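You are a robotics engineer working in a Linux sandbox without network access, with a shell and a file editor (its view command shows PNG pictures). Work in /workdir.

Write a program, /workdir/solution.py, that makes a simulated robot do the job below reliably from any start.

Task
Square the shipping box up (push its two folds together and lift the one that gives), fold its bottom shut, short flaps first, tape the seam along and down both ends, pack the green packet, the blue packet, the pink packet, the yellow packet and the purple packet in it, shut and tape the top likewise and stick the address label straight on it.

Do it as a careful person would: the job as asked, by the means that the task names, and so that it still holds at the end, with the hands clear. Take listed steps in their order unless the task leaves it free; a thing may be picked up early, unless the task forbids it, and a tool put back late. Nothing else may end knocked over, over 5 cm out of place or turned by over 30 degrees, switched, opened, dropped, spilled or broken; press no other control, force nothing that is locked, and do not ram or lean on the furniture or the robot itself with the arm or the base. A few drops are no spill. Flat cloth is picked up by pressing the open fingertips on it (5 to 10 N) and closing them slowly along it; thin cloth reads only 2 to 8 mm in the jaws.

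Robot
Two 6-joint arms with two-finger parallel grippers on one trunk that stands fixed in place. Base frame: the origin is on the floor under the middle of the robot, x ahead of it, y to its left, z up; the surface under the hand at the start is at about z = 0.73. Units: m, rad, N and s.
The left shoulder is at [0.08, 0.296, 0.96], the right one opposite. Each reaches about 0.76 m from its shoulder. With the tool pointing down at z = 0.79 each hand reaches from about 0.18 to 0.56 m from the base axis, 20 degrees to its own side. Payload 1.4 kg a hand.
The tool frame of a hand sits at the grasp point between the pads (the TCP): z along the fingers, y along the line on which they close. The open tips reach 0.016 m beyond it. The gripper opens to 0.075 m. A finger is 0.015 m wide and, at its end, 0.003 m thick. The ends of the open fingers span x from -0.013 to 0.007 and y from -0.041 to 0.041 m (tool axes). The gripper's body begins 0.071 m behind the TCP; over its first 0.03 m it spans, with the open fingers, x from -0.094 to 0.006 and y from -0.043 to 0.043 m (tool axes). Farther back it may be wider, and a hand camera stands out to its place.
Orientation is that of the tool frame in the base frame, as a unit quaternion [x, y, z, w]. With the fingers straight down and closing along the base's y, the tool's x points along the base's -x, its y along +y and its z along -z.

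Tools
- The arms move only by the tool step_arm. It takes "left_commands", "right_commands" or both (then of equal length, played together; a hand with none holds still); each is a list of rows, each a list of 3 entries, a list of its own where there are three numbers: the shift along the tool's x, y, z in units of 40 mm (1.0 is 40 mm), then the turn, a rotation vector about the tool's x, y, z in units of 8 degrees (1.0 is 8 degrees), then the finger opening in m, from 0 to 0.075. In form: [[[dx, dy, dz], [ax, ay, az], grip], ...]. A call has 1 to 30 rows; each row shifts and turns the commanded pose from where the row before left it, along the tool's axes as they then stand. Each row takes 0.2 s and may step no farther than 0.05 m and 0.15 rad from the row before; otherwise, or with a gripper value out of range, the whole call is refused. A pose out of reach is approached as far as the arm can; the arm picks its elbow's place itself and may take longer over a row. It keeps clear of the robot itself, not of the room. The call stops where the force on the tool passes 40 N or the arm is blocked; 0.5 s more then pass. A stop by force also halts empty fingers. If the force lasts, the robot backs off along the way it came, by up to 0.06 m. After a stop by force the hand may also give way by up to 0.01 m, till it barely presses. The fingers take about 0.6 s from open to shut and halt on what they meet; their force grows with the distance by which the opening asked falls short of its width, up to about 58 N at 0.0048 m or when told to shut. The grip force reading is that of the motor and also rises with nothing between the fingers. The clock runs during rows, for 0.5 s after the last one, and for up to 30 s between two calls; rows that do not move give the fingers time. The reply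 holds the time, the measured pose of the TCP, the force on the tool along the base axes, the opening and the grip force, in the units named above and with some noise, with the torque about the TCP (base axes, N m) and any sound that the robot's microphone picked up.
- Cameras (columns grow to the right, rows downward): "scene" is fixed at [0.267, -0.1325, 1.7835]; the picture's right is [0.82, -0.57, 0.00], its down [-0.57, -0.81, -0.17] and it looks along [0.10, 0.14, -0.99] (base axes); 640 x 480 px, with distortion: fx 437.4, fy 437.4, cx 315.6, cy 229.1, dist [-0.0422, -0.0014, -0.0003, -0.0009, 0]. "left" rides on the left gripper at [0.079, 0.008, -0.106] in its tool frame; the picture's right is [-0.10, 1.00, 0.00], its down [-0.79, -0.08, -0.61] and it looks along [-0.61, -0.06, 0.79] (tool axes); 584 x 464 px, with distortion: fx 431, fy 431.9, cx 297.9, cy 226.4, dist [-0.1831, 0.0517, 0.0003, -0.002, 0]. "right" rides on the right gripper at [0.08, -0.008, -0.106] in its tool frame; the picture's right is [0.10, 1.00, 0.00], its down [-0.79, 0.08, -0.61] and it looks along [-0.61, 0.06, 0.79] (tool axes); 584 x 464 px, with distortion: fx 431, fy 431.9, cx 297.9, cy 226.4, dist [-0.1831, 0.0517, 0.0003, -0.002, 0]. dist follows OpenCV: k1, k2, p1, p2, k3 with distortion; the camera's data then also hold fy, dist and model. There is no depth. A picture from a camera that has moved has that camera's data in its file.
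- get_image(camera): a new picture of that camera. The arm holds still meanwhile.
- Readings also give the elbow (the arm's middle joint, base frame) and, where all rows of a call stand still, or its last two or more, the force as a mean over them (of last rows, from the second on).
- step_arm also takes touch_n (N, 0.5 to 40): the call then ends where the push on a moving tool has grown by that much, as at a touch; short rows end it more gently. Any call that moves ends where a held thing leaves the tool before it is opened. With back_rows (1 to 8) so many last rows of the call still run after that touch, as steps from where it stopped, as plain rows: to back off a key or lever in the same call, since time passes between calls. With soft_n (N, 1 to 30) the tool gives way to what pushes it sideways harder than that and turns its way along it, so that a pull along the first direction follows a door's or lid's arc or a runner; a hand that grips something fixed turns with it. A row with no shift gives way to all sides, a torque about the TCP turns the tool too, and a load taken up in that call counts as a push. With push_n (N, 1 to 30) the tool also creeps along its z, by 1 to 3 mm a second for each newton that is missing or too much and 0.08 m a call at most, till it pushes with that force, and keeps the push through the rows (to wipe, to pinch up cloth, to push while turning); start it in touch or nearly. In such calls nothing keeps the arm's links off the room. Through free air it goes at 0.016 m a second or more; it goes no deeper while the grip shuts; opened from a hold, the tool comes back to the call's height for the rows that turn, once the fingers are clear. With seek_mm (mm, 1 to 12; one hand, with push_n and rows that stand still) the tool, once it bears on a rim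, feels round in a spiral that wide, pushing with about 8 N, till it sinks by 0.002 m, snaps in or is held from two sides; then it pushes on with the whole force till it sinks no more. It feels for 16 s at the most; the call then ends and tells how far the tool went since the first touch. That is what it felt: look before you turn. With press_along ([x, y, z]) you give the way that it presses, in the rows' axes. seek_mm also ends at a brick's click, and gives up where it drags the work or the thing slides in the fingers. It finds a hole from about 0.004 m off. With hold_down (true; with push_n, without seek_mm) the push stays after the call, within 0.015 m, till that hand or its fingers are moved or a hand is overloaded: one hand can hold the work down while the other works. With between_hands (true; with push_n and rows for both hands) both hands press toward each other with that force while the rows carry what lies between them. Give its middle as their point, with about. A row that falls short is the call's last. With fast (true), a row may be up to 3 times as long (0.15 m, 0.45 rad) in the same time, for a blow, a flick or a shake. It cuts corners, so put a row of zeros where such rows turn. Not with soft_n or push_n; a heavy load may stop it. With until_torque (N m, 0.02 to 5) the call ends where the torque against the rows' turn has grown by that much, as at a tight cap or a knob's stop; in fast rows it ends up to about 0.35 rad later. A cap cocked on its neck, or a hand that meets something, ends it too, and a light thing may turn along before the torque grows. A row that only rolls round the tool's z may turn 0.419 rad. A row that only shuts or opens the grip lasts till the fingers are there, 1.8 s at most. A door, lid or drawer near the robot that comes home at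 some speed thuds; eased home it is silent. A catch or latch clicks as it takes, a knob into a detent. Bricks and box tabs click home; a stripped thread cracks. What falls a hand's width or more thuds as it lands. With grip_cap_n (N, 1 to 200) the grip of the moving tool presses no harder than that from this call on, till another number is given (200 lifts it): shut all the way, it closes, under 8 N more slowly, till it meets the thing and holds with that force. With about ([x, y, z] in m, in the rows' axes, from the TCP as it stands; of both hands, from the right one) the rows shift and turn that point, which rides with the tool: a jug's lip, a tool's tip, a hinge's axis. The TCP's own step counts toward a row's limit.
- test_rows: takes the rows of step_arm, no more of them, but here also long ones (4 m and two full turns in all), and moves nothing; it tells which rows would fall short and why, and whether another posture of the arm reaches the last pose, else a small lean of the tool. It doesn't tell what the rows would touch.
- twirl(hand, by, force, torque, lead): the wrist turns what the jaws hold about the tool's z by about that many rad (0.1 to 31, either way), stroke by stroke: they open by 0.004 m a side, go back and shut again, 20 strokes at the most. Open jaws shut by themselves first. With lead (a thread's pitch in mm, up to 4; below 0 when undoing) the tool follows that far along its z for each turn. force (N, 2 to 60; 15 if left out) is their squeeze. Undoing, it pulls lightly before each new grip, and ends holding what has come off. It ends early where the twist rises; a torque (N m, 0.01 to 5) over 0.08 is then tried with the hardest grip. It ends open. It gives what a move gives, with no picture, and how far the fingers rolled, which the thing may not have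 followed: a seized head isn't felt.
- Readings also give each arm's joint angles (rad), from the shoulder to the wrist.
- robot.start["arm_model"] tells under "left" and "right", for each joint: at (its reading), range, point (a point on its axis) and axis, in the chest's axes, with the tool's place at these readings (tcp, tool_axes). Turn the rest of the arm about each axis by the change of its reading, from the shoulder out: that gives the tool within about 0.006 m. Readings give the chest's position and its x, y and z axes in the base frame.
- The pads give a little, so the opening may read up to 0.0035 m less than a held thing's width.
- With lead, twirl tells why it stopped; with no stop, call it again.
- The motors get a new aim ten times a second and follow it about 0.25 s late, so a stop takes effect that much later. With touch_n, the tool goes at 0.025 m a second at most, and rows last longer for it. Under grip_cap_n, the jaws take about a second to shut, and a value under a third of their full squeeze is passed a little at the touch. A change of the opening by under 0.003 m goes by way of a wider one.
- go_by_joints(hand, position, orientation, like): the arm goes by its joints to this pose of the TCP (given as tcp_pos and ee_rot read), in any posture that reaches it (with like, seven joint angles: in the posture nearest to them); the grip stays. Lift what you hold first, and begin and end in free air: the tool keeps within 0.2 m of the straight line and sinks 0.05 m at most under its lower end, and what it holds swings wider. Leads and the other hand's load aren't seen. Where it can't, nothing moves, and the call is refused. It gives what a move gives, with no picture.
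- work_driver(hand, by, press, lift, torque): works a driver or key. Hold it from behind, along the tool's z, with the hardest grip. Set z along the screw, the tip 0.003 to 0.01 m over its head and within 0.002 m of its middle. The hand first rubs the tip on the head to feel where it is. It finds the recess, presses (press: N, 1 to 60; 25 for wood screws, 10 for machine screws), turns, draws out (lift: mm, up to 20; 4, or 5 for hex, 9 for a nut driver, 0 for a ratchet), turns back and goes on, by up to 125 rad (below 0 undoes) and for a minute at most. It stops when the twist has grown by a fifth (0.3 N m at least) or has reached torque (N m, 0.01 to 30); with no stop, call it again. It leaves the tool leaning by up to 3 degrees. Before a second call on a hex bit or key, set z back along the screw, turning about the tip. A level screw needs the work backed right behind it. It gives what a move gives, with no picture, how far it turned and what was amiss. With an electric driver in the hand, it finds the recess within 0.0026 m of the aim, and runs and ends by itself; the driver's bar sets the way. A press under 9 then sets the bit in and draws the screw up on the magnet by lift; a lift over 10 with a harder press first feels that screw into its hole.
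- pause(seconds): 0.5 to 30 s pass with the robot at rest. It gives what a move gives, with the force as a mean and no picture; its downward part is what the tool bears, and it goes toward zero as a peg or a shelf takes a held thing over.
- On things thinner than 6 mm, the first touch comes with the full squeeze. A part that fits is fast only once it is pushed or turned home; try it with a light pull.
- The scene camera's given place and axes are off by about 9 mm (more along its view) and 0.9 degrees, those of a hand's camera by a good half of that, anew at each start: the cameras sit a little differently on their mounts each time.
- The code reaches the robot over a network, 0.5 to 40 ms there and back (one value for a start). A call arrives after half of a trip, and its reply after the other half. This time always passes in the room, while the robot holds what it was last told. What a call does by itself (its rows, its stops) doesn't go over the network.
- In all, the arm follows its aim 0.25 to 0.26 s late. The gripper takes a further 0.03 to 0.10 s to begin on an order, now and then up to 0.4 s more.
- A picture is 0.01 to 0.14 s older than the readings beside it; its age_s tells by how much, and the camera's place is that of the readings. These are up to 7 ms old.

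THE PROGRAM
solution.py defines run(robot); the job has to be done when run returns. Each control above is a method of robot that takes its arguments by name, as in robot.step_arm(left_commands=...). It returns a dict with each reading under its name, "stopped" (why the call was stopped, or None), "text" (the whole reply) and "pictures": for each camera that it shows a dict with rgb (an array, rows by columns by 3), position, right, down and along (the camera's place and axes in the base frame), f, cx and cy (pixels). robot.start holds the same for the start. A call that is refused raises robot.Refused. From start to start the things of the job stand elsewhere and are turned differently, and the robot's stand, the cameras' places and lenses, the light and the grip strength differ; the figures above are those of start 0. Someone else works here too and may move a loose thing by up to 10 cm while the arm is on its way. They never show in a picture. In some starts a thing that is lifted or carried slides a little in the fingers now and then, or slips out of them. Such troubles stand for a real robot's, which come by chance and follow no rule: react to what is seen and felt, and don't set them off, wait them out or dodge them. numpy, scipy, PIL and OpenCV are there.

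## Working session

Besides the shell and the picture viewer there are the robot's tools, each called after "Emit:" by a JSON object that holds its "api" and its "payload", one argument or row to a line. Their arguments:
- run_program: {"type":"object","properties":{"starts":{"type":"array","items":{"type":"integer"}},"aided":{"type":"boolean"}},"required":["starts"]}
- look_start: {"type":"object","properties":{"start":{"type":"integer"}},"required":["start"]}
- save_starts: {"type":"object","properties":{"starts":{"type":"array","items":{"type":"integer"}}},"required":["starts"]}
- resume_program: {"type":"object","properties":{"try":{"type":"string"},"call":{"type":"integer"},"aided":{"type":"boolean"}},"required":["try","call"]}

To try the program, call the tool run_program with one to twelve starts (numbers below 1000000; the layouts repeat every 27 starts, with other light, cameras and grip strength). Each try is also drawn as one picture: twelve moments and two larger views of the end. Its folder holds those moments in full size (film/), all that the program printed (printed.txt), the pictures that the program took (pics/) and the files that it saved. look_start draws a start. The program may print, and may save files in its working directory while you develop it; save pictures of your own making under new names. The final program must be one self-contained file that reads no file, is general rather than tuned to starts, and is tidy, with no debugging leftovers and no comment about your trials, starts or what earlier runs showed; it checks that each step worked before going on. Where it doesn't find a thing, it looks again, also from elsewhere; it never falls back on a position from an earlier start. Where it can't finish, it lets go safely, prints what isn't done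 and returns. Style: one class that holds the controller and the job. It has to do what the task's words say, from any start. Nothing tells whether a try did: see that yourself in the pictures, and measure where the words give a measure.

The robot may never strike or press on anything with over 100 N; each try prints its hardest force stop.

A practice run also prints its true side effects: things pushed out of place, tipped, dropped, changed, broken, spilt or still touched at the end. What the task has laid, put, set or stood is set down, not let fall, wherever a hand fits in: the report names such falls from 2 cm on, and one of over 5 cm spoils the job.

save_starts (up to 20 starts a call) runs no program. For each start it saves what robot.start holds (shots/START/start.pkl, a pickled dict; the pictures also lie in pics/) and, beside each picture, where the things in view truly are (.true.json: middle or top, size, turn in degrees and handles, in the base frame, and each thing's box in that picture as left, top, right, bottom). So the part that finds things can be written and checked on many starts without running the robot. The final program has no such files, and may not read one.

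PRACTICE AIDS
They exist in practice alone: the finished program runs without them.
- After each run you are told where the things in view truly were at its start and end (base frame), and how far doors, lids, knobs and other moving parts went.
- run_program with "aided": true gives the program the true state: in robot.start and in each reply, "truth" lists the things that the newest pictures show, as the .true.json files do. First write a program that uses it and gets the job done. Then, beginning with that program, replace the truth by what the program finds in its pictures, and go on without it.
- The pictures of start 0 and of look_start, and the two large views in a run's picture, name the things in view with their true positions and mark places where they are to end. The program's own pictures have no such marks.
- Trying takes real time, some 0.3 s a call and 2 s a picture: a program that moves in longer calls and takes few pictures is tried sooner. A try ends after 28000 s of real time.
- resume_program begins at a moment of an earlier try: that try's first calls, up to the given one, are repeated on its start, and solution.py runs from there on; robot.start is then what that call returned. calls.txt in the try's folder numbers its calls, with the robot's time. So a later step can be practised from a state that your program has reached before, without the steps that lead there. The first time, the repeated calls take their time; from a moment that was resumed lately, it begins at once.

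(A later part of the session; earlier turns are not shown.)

```bash
cd /workdir; cat src/65_tape* src/55_flaps*
```

```text
    # ---------------------------------------------------------------- taping

    def roller_way(self, along, height, tilt, normal=0.0, force=0.0):
        """The gun, nose down and tilted, with its roller on a point of the box; the surface's normal is turned from upright."""
        middle, frame = self.seam()
        outward = frame @ about(Y, normal) @ Z
        rot = frame @ about(Z, self.veer * np.clip(along / END, 0, 1)) @ about(Y, -tilt) @ np.column_stack([-Z, -X, Y])
        return self.gun_way(middle + frame @ [along, 0, height] + outward * ROLLER_RADIUS, rot, ROLLER, -outward * force)

    def tape_route(self):
        """The gun's poses from the near wall over the top to the far wall, the cut and the way back."""
        tail = TAILS[self.upper_end()]
        return [self.roller_way(*place) for place in (
            (-END - 0.014, 0.05, 0, -90), (-END - 0.014, -tail, 0, -90), (-END, -tail, 0, -90, WALL_PRESS), (-END, 0.014, 0, -90),
            *((along, 0, tilt, 0, TOP_PRESS) for along, tilt in ((0.03 - END, 0), (-0.06, 0), (0, -10), (0.06, -25), (0.085, LAST_TILT))),
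            (END + 0.018, 0.01, LAST_TILT), (END, -tail, LAST_TILT, 90, WALL_PRESS),
            (END + 0.02, -tail, CUT_TILT, 90), (END + 0.02, 0.015, CUT_TILT, 90))]

    def tape_room(self):
        """How much room the gun and its arm would have to tape the box where it stands."""
        with self.supposing(self.with_flaps([*SHORT, *LONG], 90), True):
            route = self.tape_route()
            return self.rate("left", route, [self.blocks()] * len(route))[0]

    def plan_beside(self, part, make, low, high, scenes, **search):
        """The right hand's best route to a hold beside a part of the gun's track; it has to seem free to the robot as well."""
        with self.supposing(self.box, True):
            track = self.tape_route()[part]
            sweep = np.vstack([self.body("left", self.inverse("left", *way[:2]), 0.022) for way in track])
            aimed = np.vstack([self.as_aimed("left", way, 0.022) for way in track])

        def judge(floor, *values):
            score, route, path = self.rate("right", make(*values), scenes, [None] * (len(scenes) - 1) + [sweep], floor)
            if score > floor:
                holding = self.as_aimed("right", self.bear_down("right", route[-1], HOLD_PRESS), route[-1].opening)
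                score = min(score, 1.3 * self.room(holding, scenes[-1], aimed)[1])
            return score, route, path

        return self.best_of(judge, low, high, **search)

    def plan_hold(self):
        """A way for the right hand to hold the box down while the gun passes."""
        middle, frame = self.seam()

        def route(along, *angles):
            return [self.astride(middle + frame @ [along, -0.062, height], *angles) for height in (0.025, 0.002)]

        return self.plan_beside(slice(5, None), route, [-0.04, 40, 30], [0.03, 110, 70],
                                [self.blocks(self.with_flaps([*SHORT, *LONG], 90))] * 2, first=[-0.03, 85, 35])

    def roller(self):
        """Where the roller's axle is, along the seam, across it and above it."""
        (middle, frame), (centre, rot) = self.seam(), self.gun_pose()
        return (centre + rot @ ROLLER - middle) @ frame

    def roll_tape(self, speed, *places):
        """Roll through places on the box. Returns what was heard: tape rips off the roll, and a strip ends with a snap."""
        self.sounds = []
        self.move(speed, left=[self.roller_way(*place) for place in places])
        return self.sounds

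    def cut_tape(self, tail):
        """Tilt the blade into the tape till it snaps; the jolt may stop the arm. Returns what was heard."""
        heard = []
        for tilt in (CUT_TILT, CUT_TILT + 5, CUT_TILT + 10):
            with suppress(Setback):
                self.roll_tape(0.04, (END, -tail, tilt, 90, 2.0))
            heard += self.sounds
            if "snap" in heard:
                return heard
        raise Setback("the tape isn't cut")

    def tape_seam(self):
        """Roll the tape up the near wall, along the seam and down the far wall, and cut it. The right hand holds the box.

        Under pressure the roller would jump at the box's edges and leave gaps, so it is lifted round them.
        """
        self.travel("left", self.posture("left", *self.tape_route()[0][:2]), speed=0.15)
        self.sight_gun(0.0)
        self.check(self.find_veer() > 0.15, "the gun has slid in the jaws")
        tail, hold = TAILS[self.upper_end()], self.plan_hold()
        self.move(0.08, left=[self.tape_route()[0], self.roller_way(-END - 0.014, 0.025 - tail, 0, -90)])
        near = self.roll_tape(0.03, (-END - 0.014, -tail, 0, -90), (-END, -tail, 0, -90), *[(-END, -tail, 0, -90, WALL_PRESS)] * 4,
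                              (-END, -0.017, 0, -90, WALL_PRESS))
        wall = self.roller()[0] + ROLLER_RADIUS
        top = self.roll_tape(0.05, (wall, -0.017, 0, -90), (wall - 0.002, 0.014, 0, -90), (wall + 0.014, 0.002, 0))
        top += self.roll_tape(0.04, (wall + 0.014, 0, 0), (wall + 0.014, 0, 0, 0, TOP_PRESS))
        self.check(self.roller()[2] > -0.005, "the roller didn't get onto the box")
        with suppress(Halted):  # the robot may stop the gun short of its other arm
            self.roll_tape(0.05, (-0.06, 0, 0, 0, TOP_PRESS))
        top += self.sounds
        self.check("rip" in top, "the tape doesn't take")
        self.springy, self.hold_down = False, None
        self.resync()
        self.sight_gun(0.007)
        top += self.roll_tape(0.05, (max(self.roller()[0], -0.06) if self.push["left"].any() else self.roller()[0], 0, 0, 0, TOP_PRESS))
        level = self.roller()[2] - ROLLER_RADIUS
        place, tool = self.target("right")
        self.move(0.12, right=[Way(place, tool), Way(place + Z * 0.02, tool), hold.route[0], self.bear_down("right", hold.route[1], HOLD_PRESS)])
        top += self.roll_tape(0.05, (0, 0, -10, 0, TOP_PRESS), (0.06, 0, -25, 0, TOP_PRESS), (0.085, 0, LAST_TILT, 0, TOP_PRESS))
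        last = END - 0.012 - (self.roller()[0] - 0.085)
        top += self.roll_tape(0.03, (last, 0, LAST_TILT, 0, TOP_PRESS))
        far = self.roll_tape(0.05, (last, level, LAST_TILT), (END + 0.018, level, LAST_TILT), (END + 0.004, level - 0.014, LAST_TILT, 90))
        far += self.roll_tape(0.04, (END, level - 0.014, LAST_TILT, 90), (END, level - 0.014, LAST_TILT, 90, WALL_PRESS))
        self.check(self.roller()[2] < level + 0.005, "the roller didn't get over the far edge")
        far += self.roll_tape(0.03, (END, -tail, LAST_TILT, 90, WALL_PRESS))
        cut = self.cut_tape(tail)
        self.move(0.08, left=self.tape_route()[-2:])
        self.move(0.12, right=hold.route[::-1])
        self.check("rip" in near and "rip" in far + cut and top.count("rip") >= 6 and "snap" not in top + far, "the tape has a gap")
        self.check(self.sight_gun(0.007) < 0.02, "the tape has run off the seam")

    def ready_gun(self):
        self.stow_gun(self.box.centre[1] + 0.32)
        self.check(self.ready_grasp().score > 0.2, "the gun doesn't lie ready")

    def find_veer(self):
        """Let the gun veer as far as its reach needs. Returns the room that it then has."""
        rooms = {}
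        for self.veer in (0, 3, 6, 9):
            rooms[self.veer] = min(self.tape_room(), 0.8)
        self.veer = max(rooms, key=rooms.get)
        return rooms[self.veer]

    def aim_tape(self):
        """See where the box has got to under the hand that holds it, and that the gun can follow its seam."""
        views = self.peek("left", self.seam()[0] + Z * 0.005, 0.3)
        self.check(self.follow("box", views + [self.look("scene")], 0.0)[0] > 0.25, "the box isn't in sight")
        if self.find_veer() < 0.3:
            self.hold_down = None
            raise Setback("the seam is out of the gun's reach")

    def seal(self):
        """Shut the long flaps of the upper end over the short ones and tape them."""
        if not self.hold_down:
            self.veer = 0
            self.fold_short()
            choices = self.bring_box([0.3, 0.03, 15], [0.47, 0.22, 50], ((0.37, 0.06, 29), (0.425, 0.08, 32))[self.upper_end()],
                                     lambda: min(self.tape_room(), self.label_room() if self.upper_end() else np.inf),
                                     lambda: dict(self.plan_long(), hold=self.plan_hold()))
            self.ready_gun()
            self.fold_long({hand: choices[hand] for hand in ("right", "left")})
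        self.aim_tape()
        self.ready_gun()
        self.take_gun(self.ready_grasp())
        self.tape_seam()

    # ---------------------------------------------------------------- flaps

    def fold_tracks(self, pair, onward):
        """States of the box as two facing flaps fold together, and for each hand the point of its flap and the push on it.

        The pushes cancel. They trail the flaps' turn, so that the flap that stands more upright bears the greater moment.
        """
        angles = np.maximum((0, 0, 14, 30, 48, *onward), self.flap_angle(pair))
        states, reach = [self.with_flaps(pair, angle) for angle in angles], REACH[pair[0]]
        tracks = {hand: [] for hand in HANDS}
        for k, (state, angle) in enumerate(zip(states, angles)):
            for hand in HANDS:
                centre, rot, half = self.upper_flap(state, self.side_for(hand, pair))
                push = rot @ [0, np.interp(angle, [0, 30, 60, 100], [0.1, 0.5, 0.5, 0.0]), -1] * np.interp(angle, *CREASE) * (k > 1)
                tracks[hand].append((centre + rot @ [0, reach - FLAP / 2, 0.003 if k else 0.025], push * 2 * half[0] / reach))
        return states, tracks

    def bend(self, hand, pair):
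        """How far a flap is folded, by the place of the fingertips on it."""
        centre, rot, _ = self.upper_flap(self.with_flaps(pair, 0), self.side_for(hand, pair))
        _, up, outward = (self.tips(hand) - centre) @ rot + Y * FLAP / 2
        return np.degrees(np.arctan2(-outward, up))

    def plan_fold(self, hand, pair, states, track, others):
        """A route on which the shut fingertips follow a track on their flap."""
        outward = self.panels(self.box)[self.side_for(hand, pair)][1][:, 2]
        along = cross(Z, outward)
        angles = np.array([state.flaps[self.upper_end(), pair[0]] for state in states])

        def route(spin, twist, *leans):
            inward, sideways = np.interp(angles, [0, 92, 145], leans[:3]), np.interp(angles, [0, 92, 145], leans[3:])
            return [touch(point, about(outward, sideways[k]) @ about(along, inward[k]) @ axes(-Z, along)
                          @ about(Z, spin + twist * angles[k] / angles[-1]), 0.0, push) for k, (point, push) in enumerate(track)]

        scenes, plans = [self.blocks(state) for state in states], []
        for spin in (165, 90, 150, 0, -90):
            plans.append(self.choose(hand, route, [spin - 45, -40, 40, 10, -15, -45, -45, -30], [spin + 45, 40, 70, 60, 40, 45, 45, 30],
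                                     scenes, others, first=[spin, 0, 52, 40, 18, 0, 0, 0], tries=250))
            if plans[-1].score > 0.85:
                break
        return max(plans, key=lambda plan: plan.score)

    def plan_short(self):
        """Routes for both hands; the first keeps to its own side of the box."""
        states, tracks = self.fold_tracks(SHORT, (72, 92, (92 + OVERFOLD) / 2, OVERFOLD))
        middle, frame = self.seam()
        fence = np.array([(*middle + frame @ [0.016, b, h], 0, 0) for b in np.arange(-0.08, 0.09, 0.02) for h in np.arange(0, 0.2, 0.02)])
        right = self.plan_fold("right", SHORT, states, tracks["right"], [fence] * len(states))
        return dict(right=right, left=self.plan_fold("left", SHORT, states, tracks["left"], [self.body("right", q, 0.0) for q in right.path]))

    def plan_spread(self):
        """Routes on which both hands reach in between the long flaps and bend them outward."""
        angle, plans, others = self.flap_angle(LONG), {}, None
        states = [self.with_flaps(LONG, value) for value in (angle, angle, angle, -8, -18 - 0.7 * max(angle, 3))]
        scenes = [self.blocks(state) for state in states[:2]] + [self.blocks(self.with_flaps(LONG, state.flaps[self.upper_end(), 2] - 12))
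                                                                 for state in states[2:]]
        for hand in HANDS[::-1]:
            flaps = [self.upper_flap(state, self.side_for(hand, LONG)) for state in states]
            outward = self.panels(self.box)[self.side_for(hand, LONG)][1][:, 2]
            along = cross(Z, outward)

            def route(spin, lean, aside):
                tool = about(outward, aside * np.sign(along @ [1, 1, 0]) * SIDE[hand]) @ about(along, -lean) @ axes(-Z, outward) @ about(Z, spin)
                return [touch(centre + rot @ [0, reach - FLAP / 2, -gap], tool, 0.0, rot[:, 2] * force) for (centre, rot, _), reach, gap, force in
                        zip(flaps, (0.11, 0.068, 0.068, 0.068, 0.068), (0.02, 0.02, 0.003, 0.003, 0.003), (0, 0, 0, 4, 7))]

            plans[hand] = max((self.choose(hand, route, [spin - 40, -10, 10], [spin + 40, 30, 55], scenes, others, tries=200)
                               for spin in (0, 180)), key=lambda plan: plan.score)
            others = [self.body(hand, q, 0.0) for q in plans[hand].path]
        return plans

    def spread_long(self, choices):
        """Bend the long flaps outward till they stay clear of the short ones, which would jam between them."""
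        self.approach("box", **choices)
        routes = {hand: choice.route for hand, choice in choices.items()}
        self.box, self.maybe = self.with_flaps(LONG, -3), [self.with_flaps(LONG, -8), self.with_flaps(LONG, 3), self.box]
        self.move(0.05, 12, **{hand: route[1:] for hand, route in routes.items()})
        self.move(0.06, **{hand: [Way(*way[:2]) for way in route[3::-1]] for hand, route in routes.items()})
        self.brushed = False
        self.take_stock()

    def fold_short(self):
        """Fold both short flaps and hold them far down inside till they stay."""
        self.take_stock()
        if self.flap_angle(SHORT) >= 90 or self.flap_angle(LONG) > 35:
            return
        prepare = partial(self.bring_box, [0.32, 0.04, 68], [0.41, 0.22, 100], (0.36, 0.11, 82), lambda: 1.0)
        if self.brushed:
            self.spread_long(prepare(self.plan_spread))
        choices = prepare(self.plan_short)
        self.approach("box", **choices)
        routes, hold = {hand: choice.route for hand, choice in choices.items()}, 15 if self.flap_angle(SHORT) else 10
        self.brushed = True
        self.move(0.07, **{hand: route[1:4] for hand, route in routes.items()})
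        if min(self.bend(hand, SHORT) for hand in HANDS) < 16:
            self.move(0.07, **{hand: route[1::-1] for hand, route in routes.items()})
            raise Setback("the short flaps jam")
        self.move(0.07, **{hand: route[4:] for hand, route in routes.items()})
        bends = [self.bend(hand, SHORT) for hand in HANDS]
        bent = OVERFOLD - 16 < min(bends) and max(bends) < OVERFOLD + 9
        if bent:
            self.state = self.robot.pause(seconds=hold)
            self.box, self.brushed = self.with_flaps(SHORT, 90)._replace(skew=90), False
        else:
            self.maybe = [self.with_flaps(SHORT, angle) for angle in (15, 30, 50, 70)]
        self.move(0.1, **{hand: [way._replace(push=np.zeros(3)) for way in route[-2:3:-1] + route[:1] * (hold > 10)]
                          for hand, route in routes.items()})
        self.check(bent, "the short flaps don't go down")
        self.take_stock()

    def astride(self, point, slant, pitch, push=np.zeros(3), opening=0.0, tilt=0.0):
        """The right hand with its right fingertip on a point and the other, raised by a tilt, toward the far side of the seam."""
        tool = self.seam()[1] @ about(Z, slant) @ about(X, tilt) @ about(Y, 90 + pitch)
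        return touch(point + tool[:, 1] * opening / 2, tool, opening, np.r_[push, cross(tool @ [0, -opening / 2, 0.015], push)])

    def plan_long(self):
        """Routes for both hands; the right one ends with its fingers spread on both flaps, clear of the tape's start.

        Fingertips stick on card, so the hand tilts to lift the one that travels as the fingers spread.
        """
        states, tracks = self.fold_tracks(LONG, (68, 90, 90, 90, 90))
        along = self.seam()[1][:, 0]
        shares = [state.flaps[self.upper_end(), LONG[0]] / 90 for state in states]
        openings, tilts = [0.0] * (len(states) - 2) + [SPREAD] * 2, [0] * (len(states) - 3) + [10, 10, 0]

        def route(shift, slant, pitch, first_slant, first_pitch):
            return [self.astride(point + along * shift, np.interp(share, [0, 1], [first_slant, slant]),
                                 np.interp(share, [0, 1], [first_pitch, pitch]), push * (1 + 0.015 * tilt), opening, tilt)
                    for (point, push), share, opening, tilt in zip(tracks["right"], shares, openings, tilts)]

        right = self.plan_beside(slice(6), route, [0.0, 42, 42, 55, 10], [0.08, 54, 75, 90, 25], [self.blocks(state) for state in states],
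                                 first=[0.05, 50, 62, 65, 18], tries=400, cost=np.array([1, 0.003, 0.008, 0, 0]))
        left = self.plan_fold("left", LONG, states, [(point + along * right.values[0], push) for point, push in tracks["left"]],
                              [self.body("right", q, opening) for q, opening in zip(right.path, openings)])
        return dict(right=right, left=left)

    def even_levers(self, choices):
        """Give both hands the same lever on the long flaps, or one flap folds alone. Fingertips bear with one of their corners."""
        states, levers = self.fold_tracks(LONG, (68, 90, 90, 90, 90))[0], {}
        flaps = {hand: [self.upper_flap(state, self.side_for(hand, LONG))[1] for state in states] for hand in HANDS}
        for hand in HANDS:
            _, up, outward = np.array([way.rot[:, 0] @ rot for way, rot in zip(choices[hand].route[2:5], flaps[hand][2:5])]).T
            levers[hand] = REACH[LONG[0]] - np.mean((0.003 + 0.01 * np.tanh(6 * outward)) * up)
        lever = min(levers["right"], 0.076)
        return [[way._replace(place=way.place + rot[:, 1] * (lever - levers[hand]) * (hand == "left" or k < 6),
                              push=way.push * (REACH[LONG[0]] / lever if k < 6 else 1))
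                 for k, (way, rot) in enumerate(zip(choices[hand].route, flaps[hand]))] for hand in HANDS]

    def fold_long(self, choices):
        """Fold both long flaps and leave the right hand holding them. They catch on short flaps that have sprung back."""
        self.approach("box", **choices)
        left, right = self.even_levers(choices)
        self.move(0.05, left=left[1:5], right=right[1:5])
        bends = [self.bend(hand, LONG) for hand in HANDS]
        if min(bends) < 25 or self.flap_angle(LONG) < 40 and min(np.linalg.norm(self.effort(hand)) for hand in HANDS) < 3:
            self.box = self.with_flaps(LONG, max(self.flap_angle(LONG), 0.6 * (max(bends) - 12)))
            self.box, self.brushed = self.with_flaps(SHORT, 80), True
            self.move(0.08, **{hand: choice.route[1::-1] if min(bends) < 25 else Way(self.pose(hand)[0] + Z * 0.06, self.pose(hand)[1])
                               for hand, choice in choices.items()})
            raise Setback("the long flaps catch on the short ones")
        self.box, self.springy = self.with_flaps([*SHORT, *LONG], 90), self.flap_angle(LONG) < 90
        self.move(0.06, left=left[5:7], right=right[5:7])
        self.check(min(self.bend(hand, LONG) for hand in HANDS) > 75, "the long flaps don't shut")
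        hold = self.bear_down("right", right[-1], HOLD_PRESS)
        self.move(0.06, right=[Way(*(a + (b - a) * share for a, b in zip(*right[7:9]))) for share in np.minimum(np.arange(8) / 5, 1)] + [hold])
        self.hold_down = hold
        self.back_off("left")
```

```bash
cd /workdir; cat src/10_arm* src/42_find* dev/harness.py dev/dry.py
```

```text
class BoxPacker:
    """Controller and job. Poses are true poses in a frame level with the table; joints are as the motors read them."""

    def __init__(self, robot):
        self.robot = robot
        self.state = robot.start
        self.base = (np.array(self.state["chest axes"]).T, np.array(self.state["chest position"]))
        self.low, self.high = np.array(self.state["arm_model"]["left"]["range"])[JOINTS].T
        self.low[2] = 0.46  # short of the straight elbow
        self.offset = {hand: np.zeros(6) for hand in HANDS}
        self.aim = {hand: self.joints(hand) for hand in HANDS}
        self.goal = dict(self.aim)
        self.lead = {hand: np.zeros(6) for hand in HANDS}
        self.push = {hand: np.zeros(6) for hand in HANDS}
        self.grip = dict.fromkeys(HANDS, OPEN)
        self.adrift = set()  # arms whose aim is known only roughly
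        self.sounds = []
        self.holding = dict.fromkeys(HANDS)  # the name of what a hand carries, its mass and centre, and balls on it
        self.load = dict.fromkeys(HANDS)
        self.cargo = {hand: np.zeros((0, 5)) for hand in HANDS}
        self.way_back = self.gun_hold = self.gun_home = None
        self.hold_down = None  # the waypoint at which the right hand keeps the long flaps shut
        self.veer = 0.0  # by how much the gun turns from the seam toward its far end, to stay in reach
        self.fixed = list(FIXED)
        self.edge = self.rim = None  # how near to the robot and how far to its right the table is known to go
        self.box, self.maybe = None, []  # the state in which the box is expected, and others in which it may be
        self.springy = False  # whether only a hand keeps the long flaps shut
        self.brushed = False  # whether an upright long flap may have been bent inward
        self.things, self.packed, self.lost = {}, {}, set()  # poses on the table and in the box, and names without one
        self.dragged = set()  # packets that a hand has tried to draw nearer
        self.alarms = 0  # how many times in a row things have seemed to be moved
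        self.random = np.random.default_rng(0)
        self.roominess = np.zeros(20)  # at the waypoints of the routes last rated; the tightest is looked at first
        self.mount, self.lens, self.grey = {}, {}, {}
        for name, picture in self.state["pictures"].items():
            place = np.array(picture["position"])
            rot = Rotation.from_matrix(np.column_stack([picture[k] for k in ("right", "down", "along")])).as_matrix()
            if name in HANDS:
                tcp, tool = self.forward(name, self.joints(name))[:2]
                place, rot = tool.T @ (place - tcp), tool.T @ rot
            self.mount[name] = (place, rot)
            self.lens[name] = (np.array([[picture["f"], 0, picture["cx"]], [0, picture["fy"], picture["cy"]], [0, 0, 1]]),
                               np.array(picture["dist"], float))

    # ---------------------------------------------------------------- kinematics (for one posture or a stack)

    def forward(self, hand, q):
        """TCP, tool axes, and a point and the direction of each joint's axis."""
        side, (chest, origin) = SIDE[hand], self.base
        plane = chest @ spun(2, -side * q[..., 0])
        links = plane[..., None, :, :] @ spun(1, np.cumsum(q[..., 1:4], -1))
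        tool = links[..., 2, :, :] @ spun(0, side * (np.pi / 2 - q[..., 4])) @ spun(2, -side * q[..., 5])
        points, spins = np.zeros(q.shape + (3,)), np.empty(q.shape + (3,))
        points[..., 0, :] = origin + chest @ (ARM_ROOT * [1, side, 1])
        points[..., 1, :] = plane[..., 0] * SHOULDER
        points[..., 2:5, :] = (links @ LINKS[:, :, None])[..., 0]
        points = np.cumsum(points, -2)
        spins[..., 0, :], spins[..., 1:4, :] = -side * chest[:, 2], plane[..., None, :, 1]
        spins[..., 4, :], spins[..., 5, :] = -side * links[..., 2, :, 0], -side * tool[..., 2]
        return points[..., 5, :] + tool @ WRIST_TO_TCP, tool, points, spins

    def sag(self, hand, q):
        """How far the links lie from the motors' readings under their own weight and the load."""
        tcp, rot, points, spins = self.forward(hand, q)
        mass, centre = self.load[hand] or (0.0, np.zeros(3))
        masses = np.array([0.0, 1.3, 0.9, 0.45, 0.35, 0.75 + mass])
        last = tcp + rot @ (0.75 * np.array([-0.035, 0, -0.095]) + mass * centre) / masses[5]
        centres = np.concatenate([(points[..., :5, :] + points[..., 1:, :]) / 2, last[..., None, :]], -2)
        beyond = np.triu(np.ones((6, 6))) * masses
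        lever = beyond @ centres - beyond.sum(1)[:, None] * points
        torque = 9.81 * (spins[..., 1] * lever[..., 0] - spins[..., 0] * lever[..., 1]) * [0, 1, 1, 1, 1, 1]
        return np.radians(torque * [0, 0.04, 0.04, 0.25, 0.25, 0.25] + 0.15 * np.tanh(torque / 0.05))

    def true_joints(self, hand, q):
        return q + self.offset[hand] + self.sag(hand, q)

    def pose_at(self, hand, q):
        return self.forward(hand, self.true_joints(hand, q))[:2]

    def joints(self, hand):
        return np.array(self.state[hand + "_joint angles"])[JOINTS]

    def pose(self, hand):
        """Where the hand truly is."""
        return self.pose_at(hand, self.joints(hand))

    def target(self, hand):
        """Where the hand was last sent."""
        return self.pose_at(hand, self.goal[hand])

    def inverse(self, hand, place, rot, least_bend=-np.inf):
        """Elbow-up joint readings for a pose; they leave their range the more, the farther it is out of reach."""
        side, (chest, origin) = SIDE[hand], self.base
        wrist = (place - rot @ WRIST_TO_TCP - origin) @ chest - ARM_ROOT * [1, side, 1]
        yaw = np.arctan2(wrist[..., 1], wrist[..., 0])
        tool = spun(2, -yaw) @ chest.T @ rot
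        pitch = np.arctan2(-tool[..., 2, 2], tool[..., 0, 2]) + np.pi / 2
        out = np.hypot(wrist[..., 0], wrist[..., 1]) - SHOULDER - LINKS[2, 2] * np.sin(pitch)
        up = wrist[..., 2] - LINKS[2, 2] * np.cos(pitch)
        upper, fore = np.linalg.norm(LINKS[:2], axis=1)
        stretch = (out ** 2 + up ** 2 - upper ** 2 - fore ** 2) / (2 * upper * fore)
        bend = np.maximum(np.arccos(np.clip(stretch, -1, 1)) - np.maximum(stretch - 1, 0), least_bend)
        shoulder = np.arctan2(out, up) - np.arctan2(fore * np.sin(bend), upper + fore * np.cos(bend))
        elbow = bend - np.arctan2(LINKS[1, 0], LINKS[1, 2])
        q = np.stack([-side * yaw, shoulder, elbow, pitch - shoulder - elbow, np.arccos(np.clip(-side * tool[..., 1, 2], -1, 1)),
                      -side * np.arctan2(tool[..., 1, 0], tool[..., 1, 1])], -1)
        return q - self.offset[hand] - self.sag(hand, q)

    def slack(self, hand, q):
        """How far the joints are from the nearest end of their range. The more a wrist is bent in, the sooner a stretched arm shakes."""
        return np.minimum(q - self.low - np.eye(6)[2] * 1.7 * max(0.0, self.offset[hand][3]), self.high - q).min()

    def posture(self, hand, place, rot):
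        """Joint readings for a pose, or for one close to it if it is just out of reach."""
        q = np.clip(self.inverse(hand, place, rot, 0.26 + self.offset[hand][2]), self.low + 0.03, self.high - 0.03)
        self.check(self.rows_between(self.pose_at(hand, q), (place, rot), 0.06) < 1, "a pose is out of the %s arm's reach" % hand)
        return q


    # ---------------------------------------------------------------- finding the things

    def get_bearings(self):
        """Calibrate the arms and the cameras, and find the box, the table's edge and the things on it."""
        self.fixed, self.box, self.things = list(FIXED), None, {}
        views, points = self.calibrate()
        self.grey = {name: self.table_grey([view for view in views if view["name"] == name]) for name in self.lens}
        rot, shift = self.level(views)
        self.shift_frame(rot, shift, views)
        self.fixed.append(self.find_leaflet(points @ rot.T + shift))
        for name in ("label", "gun", *PACKETS):
            anywhere = np.array([PLAN_X.mean(), PLAN_Y.mean(), HEIGHTS[name]]), UPRIGHT
            found = self.locate(name, views[:1], anywhere, 1.0)
            found = self.locate(name, views, found.pose, 0.01, 1) if found.sure else self.locate(name, views, anywhere, 1.0)
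            self.check(found.sure, "the %s isn't in sight" % NAMES[name])
            self.things[name] = found.pose
        self.gun_home, self.edge = self.things["gun"], self.find_table_edge(views[0])
        self.rim = min(centre[1] for centre, _ in self.things.values()) - 0.02
        self.fixed.append((np.array([self.edge - 0.23, 0.77, 0.5]), UPRIGHT, np.array([0.2, 0.3, 0.47])))  # furniture beside the robot

    def level(self, views):
        """Find the flat box, and tilt the frame till the box lies level on the table. Returns the turn and the shift."""
        score, _, guess = self.search("box", views[0], lambda *values: self.panels(self.lying_box(*values)),
                                      (PLAN_X.mean(), PLAN_Y.mean(), 0), range(-45, 46, 10), 0.4, self.fixed)
        box = self.lying_box(*guess)
        values, share = self.fit("box", views, lambda *values: self.panels(box._replace(
            centre=box.centre + values[:3], rot=turn(values[3:]) @ box.rot)), np.zeros(6), [0.02] * 3 + [0.05] * 3, self.fixed)
        self.check(score > 0.5 and share > 0.5, "the flat box isn't in sight")
        rot = turn(values[3:] * [-1, -1, 0])
        self.box = self.lying_box(*guess[:2] + values[:2], guess[2] + np.degrees(values[5]))
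        return rot, self.box.centre - rot @ (box.centre + values[:3])

    def find_leaflet(self, points):
        """The leaflet that leans behind the work, as a wide wall through the features on it."""
        points, best = points[(points[:, 0] > self.box.centre[0] + 0.15) & (points[:, 2] > TABLE + 0.04) & (points[:, 1] > -0.12)], []
        for _ in range(300 * (len(points) > 8)):
            a, b, c = points[self.random.choice(len(points), 3, replace=False)]
            normal = unit(cross(b - a, c - a) + 1e-9)
            on = points[np.abs((points - a) @ normal) < 0.004]
            if abs(normal[0]) > 0.6 and len(on) > len(best):
                best = on
        self.check(len(best) >= 8, "the leaflet isn't in sight")
        normal = np.linalg.svd(best - best.mean(0))[2][2]
        rot = axes(Z - normal * normal[2], Y - normal * normal[1])
        foot = best.mean(0) - rot[:, 2] * (best[:, 2].mean() - TABLE) / rot[2, 2]
        return foot + rot @ [0.003, 0, 0.17], rot, np.array([0.003, 0.33, 0.17])

    def find_table_edge(self, view):
        """How far ahead the table begins: the farthest long line with something darker on its near side."""
        known = self.in_sight(view, self.solids(), TABLE) * (self.cover(view, self.panels(self.box), TABLE) == 0)
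        bright, columns = self.plan(view, self.colours(view)[..., 2], TABLE), np.flatnonzero(np.abs(PLAN_Y - 0.2) < 0.38)
        steps = np.where(np.minimum(known[3:], known[:-3]) > 0, np.minimum(bright[3:] - bright[:-3], 0.3), 0.0)
        lines = [(steps[np.round(row + slope * (columns - columns.mean())).astype(int), columns].mean(), PLAN_X[row + 2])
                 for row in range(15, int((self.box.centre[0] - PLAN_X[0]) / CELL)) for slope in np.linspace(-0.07, 0.07, 15)]
        return max([x for strength, x in lines if strength > max(0.06, 0.9 * max(lines)[0])], default=0.2)

    def locate(self, name, views, expected, reach, searched=None):
        """Search some of the views within reach of an expected pose, or state of the box, and fit the outline in all."""
        hiders, most = self.solids(but=[name]), {"box": 30, "gun": 180}.get(name, 90) * (reach > 0.02)
        spread = [0.01, 0.01, 8, 8][:4 if name == "box" and len(views) > 1 and not expected.flaps.any() and expected.skew > 20 else 3]

        def pose(x, y, yaw, skewed=0.0):
            centre, rot = np.array([x, y, expected[0][2]]), about(Z, yaw) @ expected[1]
            return self.set_on_table(Box(centre, rot, expected.skew + skewed, expected.flaps)) if name == "box" else (centre, rot)

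        def shape(*values):
            return self.panels(pose(*values)) if name == "box" else placed(OUTLINES[name], *pose(*values))

        score, seen, place = max((self.search(name, view, shape, (*expected[0][:2], 0), range(-most, most + 1, 12), reach, hiders)
                                  for view in views[:searched]), key=lambda found: found[0] + 0.3 * found[1])
        values, share = self.fit(name, views, shape, [*place, 0][:len(spread)], spread, hiders)
        merit = score / max(seen, 0.25) + 2 * share
        sure = seen > 0.25 and score > 0.05 * seen and (share > 0.5 and merit > 1.35 or share > 0.42 and merit > 1.7)
        return Sighting(sure, merit, seen, pose(*values))

    def pose_of(self, name):
        return self.box if name == "box" else self.things[name]

    def landings(self, name):
        """The ways in which a thing may lie on the table at its last place: a packet also on its side or its end."""
        centre, rot = self.things[name]
        if name not in PACKETS:
            return [(np.r_[centre[:2], HEIGHTS[name]], rot)]
        return [(np.r_[centre[:2], TABLE + np.abs(lying[2]) @ PACKETS[name] / 2], lying) for lying in (UPRIGHT, about(X, 90), about(Y, 90))]

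    def follow(self, name, views, tolerance):
        """Look for a thing where it is expected, then all round. Notes its pose if that is off by more than a tolerance.

        Returns the share of it that is in sight, and whether it has moved or gone.
        """
        states = [self.box, *self.maybe] if name == "box" else [self.things[name]]
        found = Sighting(False, -np.inf, 0.0, None)
        for guesses, reach in ((states, 0.0), (states, 0.01), (states, 0.15) if name == "box" else (self.landings(name), 0.5)):
            found = max([found] + [self.locate(name, views, guess, reach) for guess in guesses], key=lambda found: found[:2])
            if reach or found.merit > 2:
                if found.sure or found.seen < 0.5 and name not in self.lost:
                    break
                self.lost.add(name)
        if not found.sure or name != "box" and found.seen < 0.45 and np.linalg.norm(found.pose[0] - states[0][0]) > 0.025:
            return 0.0, name in self.lost
        self.lost.discard(name)
        turned = np.linalg.norm(turn_of(found.pose[1] @ states[0][1].T))
        off = np.linalg.norm(found.pose[0] - states[0][0]) + turned * (0.1 if name in ("box", "gun") else 0.03)
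        if off > (0.012 if found.seen < 0.6 and (tolerance or name != "box") else tolerance):
            if name == "box":
                self.box = found.pose
            else:
                self.things[name] = found.pose
        return found.seen, bool(off > 0.025)

    def survey(self, name, views, tolerance):
        """Follow a thing in some views and the others in the first. Returns its share in sight, and which have moved."""
< truncated lines 232-293 >
...h(A,B):
    a,b=A.mean(0),B.mean(0); U,_,Vt=np.linalg.svd((B-b).T@(A-a)); R=U@np.diag([1,1,np.linalg.det(U@Vt)])@Vt; return R,b-R@a
def fit_truth(T,last=None):
    sk=[t['now'] if k!='back wall' else 180-t['now'] for k,t in T.items() if k.endswith(' wall')]
    sk=np.mean(sk) if sk else last.skew
    fl=np.zeros((2,4)) if last is None else last.flaps.copy()
    for e,en in enumerate(('bottom','top')):
        for i,w in enumerate(WALLS):
            if f'{w} {en} flap' in T: fl[e,i]=T[f'{w} {en} flap']['now']
    P=BoxPacker.panels(Box(np.zeros(3),np.eye(3),sk,fl)); A=[];B=[]
    for i,w in enumerate(WALLS):
        k='shipping box' if w=='front' else w+' wall'
        if k in T: A.append(P[i][0]); B.append(T[k]['centre'])
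        for e,en in enumerate(('bottom','top')):
            t=T.get(f'{w} {en} flap')
            if t: c,R,h=P[4+4*e+i]; A+=[c,c-R[:,1]*h[1]]; B+=[t['centre'],t['pivot']]
    R,t=kabsch(np.array(A),np.array(B))
    return Box(t,R,sk,fl)
class Spy:
    def __init__(s,robot,dev): s.r=robot; s.start=robot.start; s.Refused=robot.Refused; s.dev=dev
    def __getattr__(s,name):
        def call(**kw):
            r=getattr(s.r,name)(**kw); s.dev.heard(name,kw,r); return r
        return call
class Dev(BoxPacker):
    SKIP=('robot','state','records','out','T','cpu','random')
    def __init__(s,robot,saved=None):
        DEV[:]=[s]; s.records=[]; s.out=open('log.txt','w'); s.T={}; s.calls=0; s.K=None; s.tbox=None; s.done=0; s.cpu=time.process_time(); s.summary=[]
        if saved and 'calls' in saved:
            s.robot=Spy(robot,s); s.random=np.random.default_rng(0); s.state=robot.start if 'left_tcp_pos' in robot.start else saved['state']
        else: BoxPacker.__init__(s,Spy(robot,s))
        s.__dict__.update({k:unplain(v) for k,v in (saved or {}).items() if k not in s.SKIP})
        s.resumed=s.done; s.done=0; s.see(robot.start); s.__dict__.setdefault('rim',-0.22)
    def snapshot(s,skip=()): return {k:plain(v) for k,v in s.__dict__.items() if k not in s.SKIP+skip}
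    def see(s,r):
        for t in r.get('truth') or []: s.T[t['name'].replace('shipping box ','')]=dict(t,call=s.calls)
    def say(s,*a): print('#%d'%s.calls,*a,file=s.out,flush=True)
    def heard(s,name,kw,r):
        s.calls+=1; s.see(r)
        s.records.append(dict(n=s.calls,name=name,kw=kw,reply={k:v for k,v in r.items() if k!='pictures'},snap=None if DRY else s.snapshot(('lens','cargo','way_back','summary'))))
        if 'left_tcp_pos' in r and name!='test_rows':
            s.state=r; o='%.1f'%r['clock']
            if DRY or kw.get('seconds')==0.5: return
            for h in HANDS:
                if h+'_commands' in kw or kw.get('hand')==h:
                    p,R=s.pose(h); g,G=s.target(h)
                    o+=' |%s %s e%s %.1fd F%s g%.1f/%.0f'%(h[0],p.round(3),((p-g)*1000).round(0),np.degrees(np.linalg.norm(turn_of(R@G.T))),s.effort(h).round(0),r[h+'_finger_gap']*1000,r[h+'_finger_force'])
            extra=[l for l in r['text'].split('\n') if not l.startswith(('clock','left_','right_','chest','left joints','right joints','stops so far'))]
            f=sys._getframe(2); names=[]
            while f and len(names)<2:
                if f.f_code.co_name not in('send','move','swing','move_both','fingers','call','wrapped','roll_tape','resync','cut_tape'): names.append(f.f_code.co_name)
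                f=f.f_back
            s.say(' ',names[0],o,r['stopped'] or '',' '.join(extra))
            if s.K and 'travel' not in names: s.truths(names[0])
    def look(s,name):
        v=BoxPacker.look(s,name)
        cv2.imwrite('v%04d_%s.png'%(s.calls,name),v['rgb'][:,:,::-1])
        s.records[-1]['view']={k:x for k,x in v.items() if k not in('rgb','clear')}; v['n']=s.calls
        return v
    def true_box(s):
        T={k:t for k,t in s.T.items() if t['call']==s.calls}
        if sum('flap' in k for k in T)<2: return None
        b=fit_truth(T,s.tbox); s.tbox=b; K,t=s.K
        return b._replace(centre=K.T@(b.centre-t),rot=K.T@b.rot)
    def true_thing(s,name):
        t=s.T.get(TN[name]); K,sh=s.K
        return t and t['call']==s.calls and (K.T@(np.array(t['centre'])-sh),t['yaw']-heading(K[:,0]),t['tilt'])
    def truths(s,where):
        b=s.true_box(); o=''
        if b:
            o='box %s d%s rot%s skew %.0f %s'%(b.centre.round(3),((b.centre-s.box.centre)*1000).round(0),np.degrees(turn_of(b.rot@s.box.rot.T)).round(0),b.skew,' '.join('%.0f'%a for a in b.flaps[s.upper_end()]))
        for h,n in s.holding.items():
            t=n and s.true_thing(n)
            if t and n=='gun':
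                c,G=s.gun_pose(); o+=' gun slip %s'%((t[0]-c)@G*1000).round(0)
                if where=='tape_seam': o+=' roller %s'%(s.roller()*1000).round(0)
            elif t: p,R=s.pose(h); o+=' %s in hand %s yaw %.0f tilt %.0f'%(n,((t[0]-p)@R*1000).round(0),t[1],t[2])
        if where in('set_down','shove','fetch','stick_label','take_stock'):
            for n in (*PACKETS,'label'):
                t=s.true_thing(n)
                if t and b and np.all(np.abs((t[0]-b.centre)@b.rot)[:2]<(0.13,0.1)) and (n=='label' or where!='stick_label'):
                    F=s.seam()[1]; o+=' %s%s %.0f/%.0f'%(n[:2],((t[0]-np.r_[b.centre[:2],FLOOR])@F*1000).round(0),(t[1]-heading(F[:,0])+90)%180-90,t[2])
        if o: s.say('      T',o)
    def mark(s,name):
        d=s.snapshot(); d['state']={k:v for k,v in s.state.items() if k!='pictures'}
        pickle.dump(d,open('ck_%s.pkl'%name,'wb'))
    def attempt(s,title,step):
        if s.done<s.resumed: s.done+=1; return True
        if s.done>=STOP: raise KeyboardInterrupt
        s.mark('%02d'%s.done); s.say('STEP',s.done,title,'t=%.0f cpu=%.0f'%(s.state['clock'],time.process_time()-s.cpu))
        def run():
            try: step()
            except Setback as e:
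                s.say('SETBACK',e,' < '.join(f.name for f in traceback.extract_tb(e.__traceback__)[::-1] if f.name not in('wrapped','check','run')))
                if DRY: raise KeyboardInterrupt
                raise
            except Exception:
                s.say('SETBACK CRASH',traceback.format_exc())
                if DRY: raise KeyboardInterrupt
                raise
        ok=BoxPacker.attempt(s,title,run); s.done+=1
        if not DRY: pickle.dump(s.records,open('rec.pkl','wb'))
        return ok
    def get_bearings(s):
        BoxPacker.get_bearings(s)
        s.say('edge %.3f'%s.edge,'leaflet',(s.fixed[len(FIXED)][0]-s.fixed[len(FIXED)][1]@[0,0,0.17]),'box',s.box.centre,'%.0f'%(heading(s.box.rot[:,0])-90),{k:v[0][:2].round(2).tolist() for k,v in s.things.items()})
        N=[k for k in s.things if TN[k] in s.T]
        if len(N)>3:
            A=np.array([s.things[k][0] for k in N]); B=np.array([s.T[TN[k]]['centre'] for k in N]); A[:,2]=B[:,2]=0
            s.K=kabsch(np.vstack([A,A+Z]),np.vstack([B,B+Z])); s.say('frame yaw %.1f'%heading(s.K[0][:,0]),'errors',(np.linalg.norm(A@s.K[0].T+s.K[1]-B,axis=1)*1000).round(1))
    def locate(s,name,views,expected,reach,searched=None):
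        f=BoxPacker.locate(s,name,views,expected,reach,searched)
        if name=='box' or len(views)>1 or reach>0.02 or f.seen>0.25 and (not f.sure or np.linalg.norm(f.pose[0]-expected[0])>0.005):
            e=''
            if s.K and name!='box':
                t=s.true_thing(name)
                if t: e='err %s %.0f'%(((f.pose[0]-t[0])*1000).round(0),(heading(f.pose[1][:,0])-t[1]+45)%90-45)
            elif s.K:
                b=s.true_box()
                if b: e='err %s rot%s skew %.0f/%.0f'%(((f.pose[0]-b.centre)*1000).round(0),np.degrees(turn_of(f.pose.rot@b.rot.T)).round(0),f.pose.skew,b.skew)
            s.say('    see',name,len(views),reach,'SURE' if f.sure else 'no','merit %.2f seen %.2f'%f[1:3],'off',((f.pose[0]-expected[0])*1000).round(0),e)
        return f
    def take_stock(s,name='box',closely=False):
        BoxPacker.take_stock(s,name,closely)
        if s.K: s.truths('take_stock')
    def approach(s,name,**c):
        s.say('APPROACH',sys._getframe(1).f_code.co_name,name,*['%s %.2f %s'%(h,x.score,'' if x.values is None else x.values.round(2)) for h,x in c.items()])
        s.summary.append((sys._getframe(1).f_code.co_name,min(x.score for x in c.values())))
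        BoxPacker.approach(s,name,**c)
    def find_spot(s,*a):
        t=time.process_time(); r=BoxPacker.find_spot(s,*a); s.say('SPOT',sys._getframe(1).f_code.co_name,'%.2f'%r[0],r[1],'room %.2f'%a[0](*r[1]),{h:round(float(c.score),2) for h,c in r[2].items()},'%.1fs'%(time.process_time()-t))
        s.summary.append(('spot',r[0])); return r
    def recover(s,keep_hold=False):
        s.say('RECOVER',keep_hold,bool(s.hold_down))
        try: BoxPacker.recover(s,keep_hold)
        except Exception as e:
            s.say('SETBACK in recover',e if isinstance(e,Setback) else traceback.format_exc()); raise
    def aim_tape(s):
        BoxPacker.aim_tape(s); s.say('VEER',s.veer,'room %.2f'%s.tape_room()); s.summary.append(('tape',s.tape_room()))
    def sight_gun(s,tol):
        h=s.gun_hold; r=BoxPacker.sight_gun(s,tol); o=''; t=s.K and s.T.get('red tape gun')
        if t and t['call']==s.calls:
            K,sh=s.K; c=K.T@(np.array(t['centre'])-sh); C,G=s.gun_pose(); u=(K.T@(np.array(t['handles'][0])-sh)-c)@G; piv=np.arctan2(-u[2],-u[0])
            o='true piv %.1f roller off %s'%(np.degrees(piv),(((c-C)@G+[0,0,0.139*piv])*1000).round(0))
        s.say('SIGHT shift %.1f turned %.1f'%(r*1000,np.degrees(turn_of(s.gun_hold[1]@h[1].T))[1]),o); return r
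    def plan_place(s,name,hand,held=0.0):
        r=BoxPacker.plan_place(s,name,hand,held); s.say('PLACE',name,hand,'held %.0f'%held,'%.2f'%r.score,r.values.round(3))
        if held: s.summary.append(('place',r.score))
        return r
    def drag(s,name,worth):
        a=s.things[name][0]; BoxPacker.drag(s,name,worth); s.say('DRAGGED',name,a[:2],s.things[name][0][:2])
    def bend(s,hand,pair):
        r=BoxPacker.bend(s,hand,pair); s.say('    bend',hand,'%.0f'%r); return r
def run(robot):
    saved=pickle.loads(zlib.decompress(base64.b64decode(SAVED))) if SAVED else None
    if saved and 'calls' not in saved: saved=saved.get(tuple(np.round(robot.start['pictures']['scene']['position'],3)))
    d=Dev(robot,saved)
    try: main(d)
    except KeyboardInterrupt: pass
    except Exception: print(traceback.format_exc()[-700:]); d.say(traceback.format_exc())
    finally:
        d.say('END t=%.0f cpu=%.0f'%(d.state['clock'],time.process_time()-d.cpu)); d.mark('end'); pickle.dump(d.records,open('rec.pkl','wb'))
STOP=99
def main(d): d.work()
#!/usr/bin/env python3
"""dry.py [-v] layouts... : the whole job with an ideal fake robot and no perception; worlds from dev/worlds/N.pkl"""
import sys,os,pickle,glob,time
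os.environ['OMP_NUM_THREADS']=os.environ['OPENBLAS_NUM_THREADS']='1'
import numpy as np
exec(compile(''.join(open(f).read() for f in sorted(glob.glob('/workdir/src/*.py')))+open('/workdir/dev/harness.py').read(),'sol','exec'))
DRY=True; SEE='see=1' in sys.argv
class Fake:
    class Refused(Exception): pass
    def __init__(s,start): s.start=start; s.t=0
    def reply(s):
        d=DEV[0]; r=dict(s.start,text='',stopped=None,clock=s.t,heard='rip, rip, rip'+', snap'*any(f.name=='cut_tape' for f in traceback.extract_stack()))
        for h in HANDS: r[h+'_joint angles']=list(np.insert(d.goal[h],2,0)); r[h+'_finger_gap']=max(d.grip[h],0.02*(d.holding[h] not in(None,'label')))
        return r
    def step_arm(s,**k):
        s.t+=0.5+0.2*max(len(k.get(h+'_commands',[])) for h in HANDS); return s.reply()
    def pause(s,seconds): s.t+=seconds; return s.reply()
    def get_image(s,camera):
        d=DEV[0]; v=dict(zip(('place','rot'),d.camera_pose(camera)),name=camera); img=np.full((480,640,3) if camera=='scene' else (464,584,3),150,np.uint8)
        items=[('box',b) for b in d.panels(d.box)]+[(n,b) for n,(c,R) in d.packed.items() for b in placed(SOLIDS[n],d.box.centre+d.box.rot@c,d.box.rot@R)]
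        items+=[(n,b) for n,p in d.things.items() if n not in d.holding.values() and n not in GONE for b in placed(OUTLINES[n],*(MOVED.get(n) or p))]
        faces=[]
        for n,(c,R,h) in items:
            col=np.array([240,240,240.]) if n=='label' else 130*np.exp(1.5*np.array([HUES[n][0],0,HUES[n][1]]))
            for ax in range(3):
                for sg in(1,-1):
                    P=c+(CORNERS[CORNERS[:,ax]==sg]*h)@R.T
                    if sg*R[:,ax]@(v['place']-P[0])>0: faces.append((P[:,2].max()+(n=='label')*0.002,P,col*(0.8+0.2*abs(R[2,ax]))))
        for _,P,col in sorted(faces,key=lambda f:f[0]):
            px=d.project(v,P)
            if (px!=-99).all(): cv2.fillConvexPoly(img,cv2.convexHull((px*8).astype(np.int32)),np.clip(col,0,255).tolist(),cv2.LINE_AA,3)
        return dict(pictures={camera:dict(rgb=img)},text='')
MOVED={}; GONE=set()
class Seeing(Dev):
    def mark(s,n): Dev.mark(s,'%d_%s'%(s.layout,n))
    def check(s,c,t):
        if not c and not any(w in t for w in('missed','roller','feeder')): raise Setback(t)
    def effort(s,*a): return 7*Z
class Dry(Dev):
    def effort(s,*a): return 7*Z
    def take_stock(s,name='box',closely=False): s.maybe=[]; s.park()
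    def confirm(s,*a): pass
    def look(s,*a): pass
    def sight_gun(s,t): return 0
    def follow(s,*a): return 1,False
    def locate(s,*a): return Sighting(False,0,1,None)
    def mark(s,n): Dev.mark(s,'%d_%s'%(s.layout,n))
    def check(s,c,t):
        if not c and not any(w in t for w in('missed','roller')): raise Setback(t)
def dry(i,first=1,seed=0):
    os.makedirs('/tmp/dry',exist_ok=True); os.chdir('/tmp/dry')
    start=pickle.load(open('/workdir/shots/0/start.pkl','rb')); f=Fake(start); d=(Seeing if SEE else Dry)(f); d.out=open('log%d.txt'%i,'w')
    W=pickle.load(open(f'/workdir/dev/worlds/{i}.pkl' if first==1 else f'ck_{i}_{first:02d}.pkl','rb'))
    d.__dict__.update({k:unplain(v) for k,v in W.items() if k in d.__dict__ and k not in d.SKIP}); d.fixed=list(FIXED)+d.fixed[2:] if first==1 else d.fixed; d.layout=i; d.resumed=first; d.done=0; d.K=None; d.summary=[]; d.random=np.random.default_rng(seed)
    d.rim=min(c[1] for c,_ in d.things.values())-0.02
    d.grey={n:np.float32([0,0,np.log(155)]) for n in d.lens}
    d.state=f.reply(); t=time.process_time()
    try: d.work()
    except KeyboardInterrupt: pass
    except Exception: print(traceback.format_exc())
    d.mark('end')
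    bad=[l.strip() for l in open('log%d.txt'%i) if 'SETBACK' in l]
    print('%2d'%i,'step',d.done,'%.0fs cpu %.0f'%(f.t,time.process_time()-t),'low:',' '.join('%s=%.2f'%x for x in d.summary if x[1]<0.6),*bad,flush=True)
if __name__=='__main__':
    A=[a for a in sys.argv[1:] if '=' not in a]; O=dict(a.split('=') for a in sys.argv[1:] if '=' in a)
    STOP=int(O.get('stop',99)); TRIES=1
    import builtins; _p=builtins.print
    def print(*a,**k):
        if not(a and isinstance(a[0],str) and a[0].startswith('The box is')): _p(*a,**k)
    for i in (map(int,A) if A else range(int(O.get('half',0)),27,2 if 'half' in O else 1)): dry(i,int(O.get('first',1)),int(O.get('seed',0)))
```

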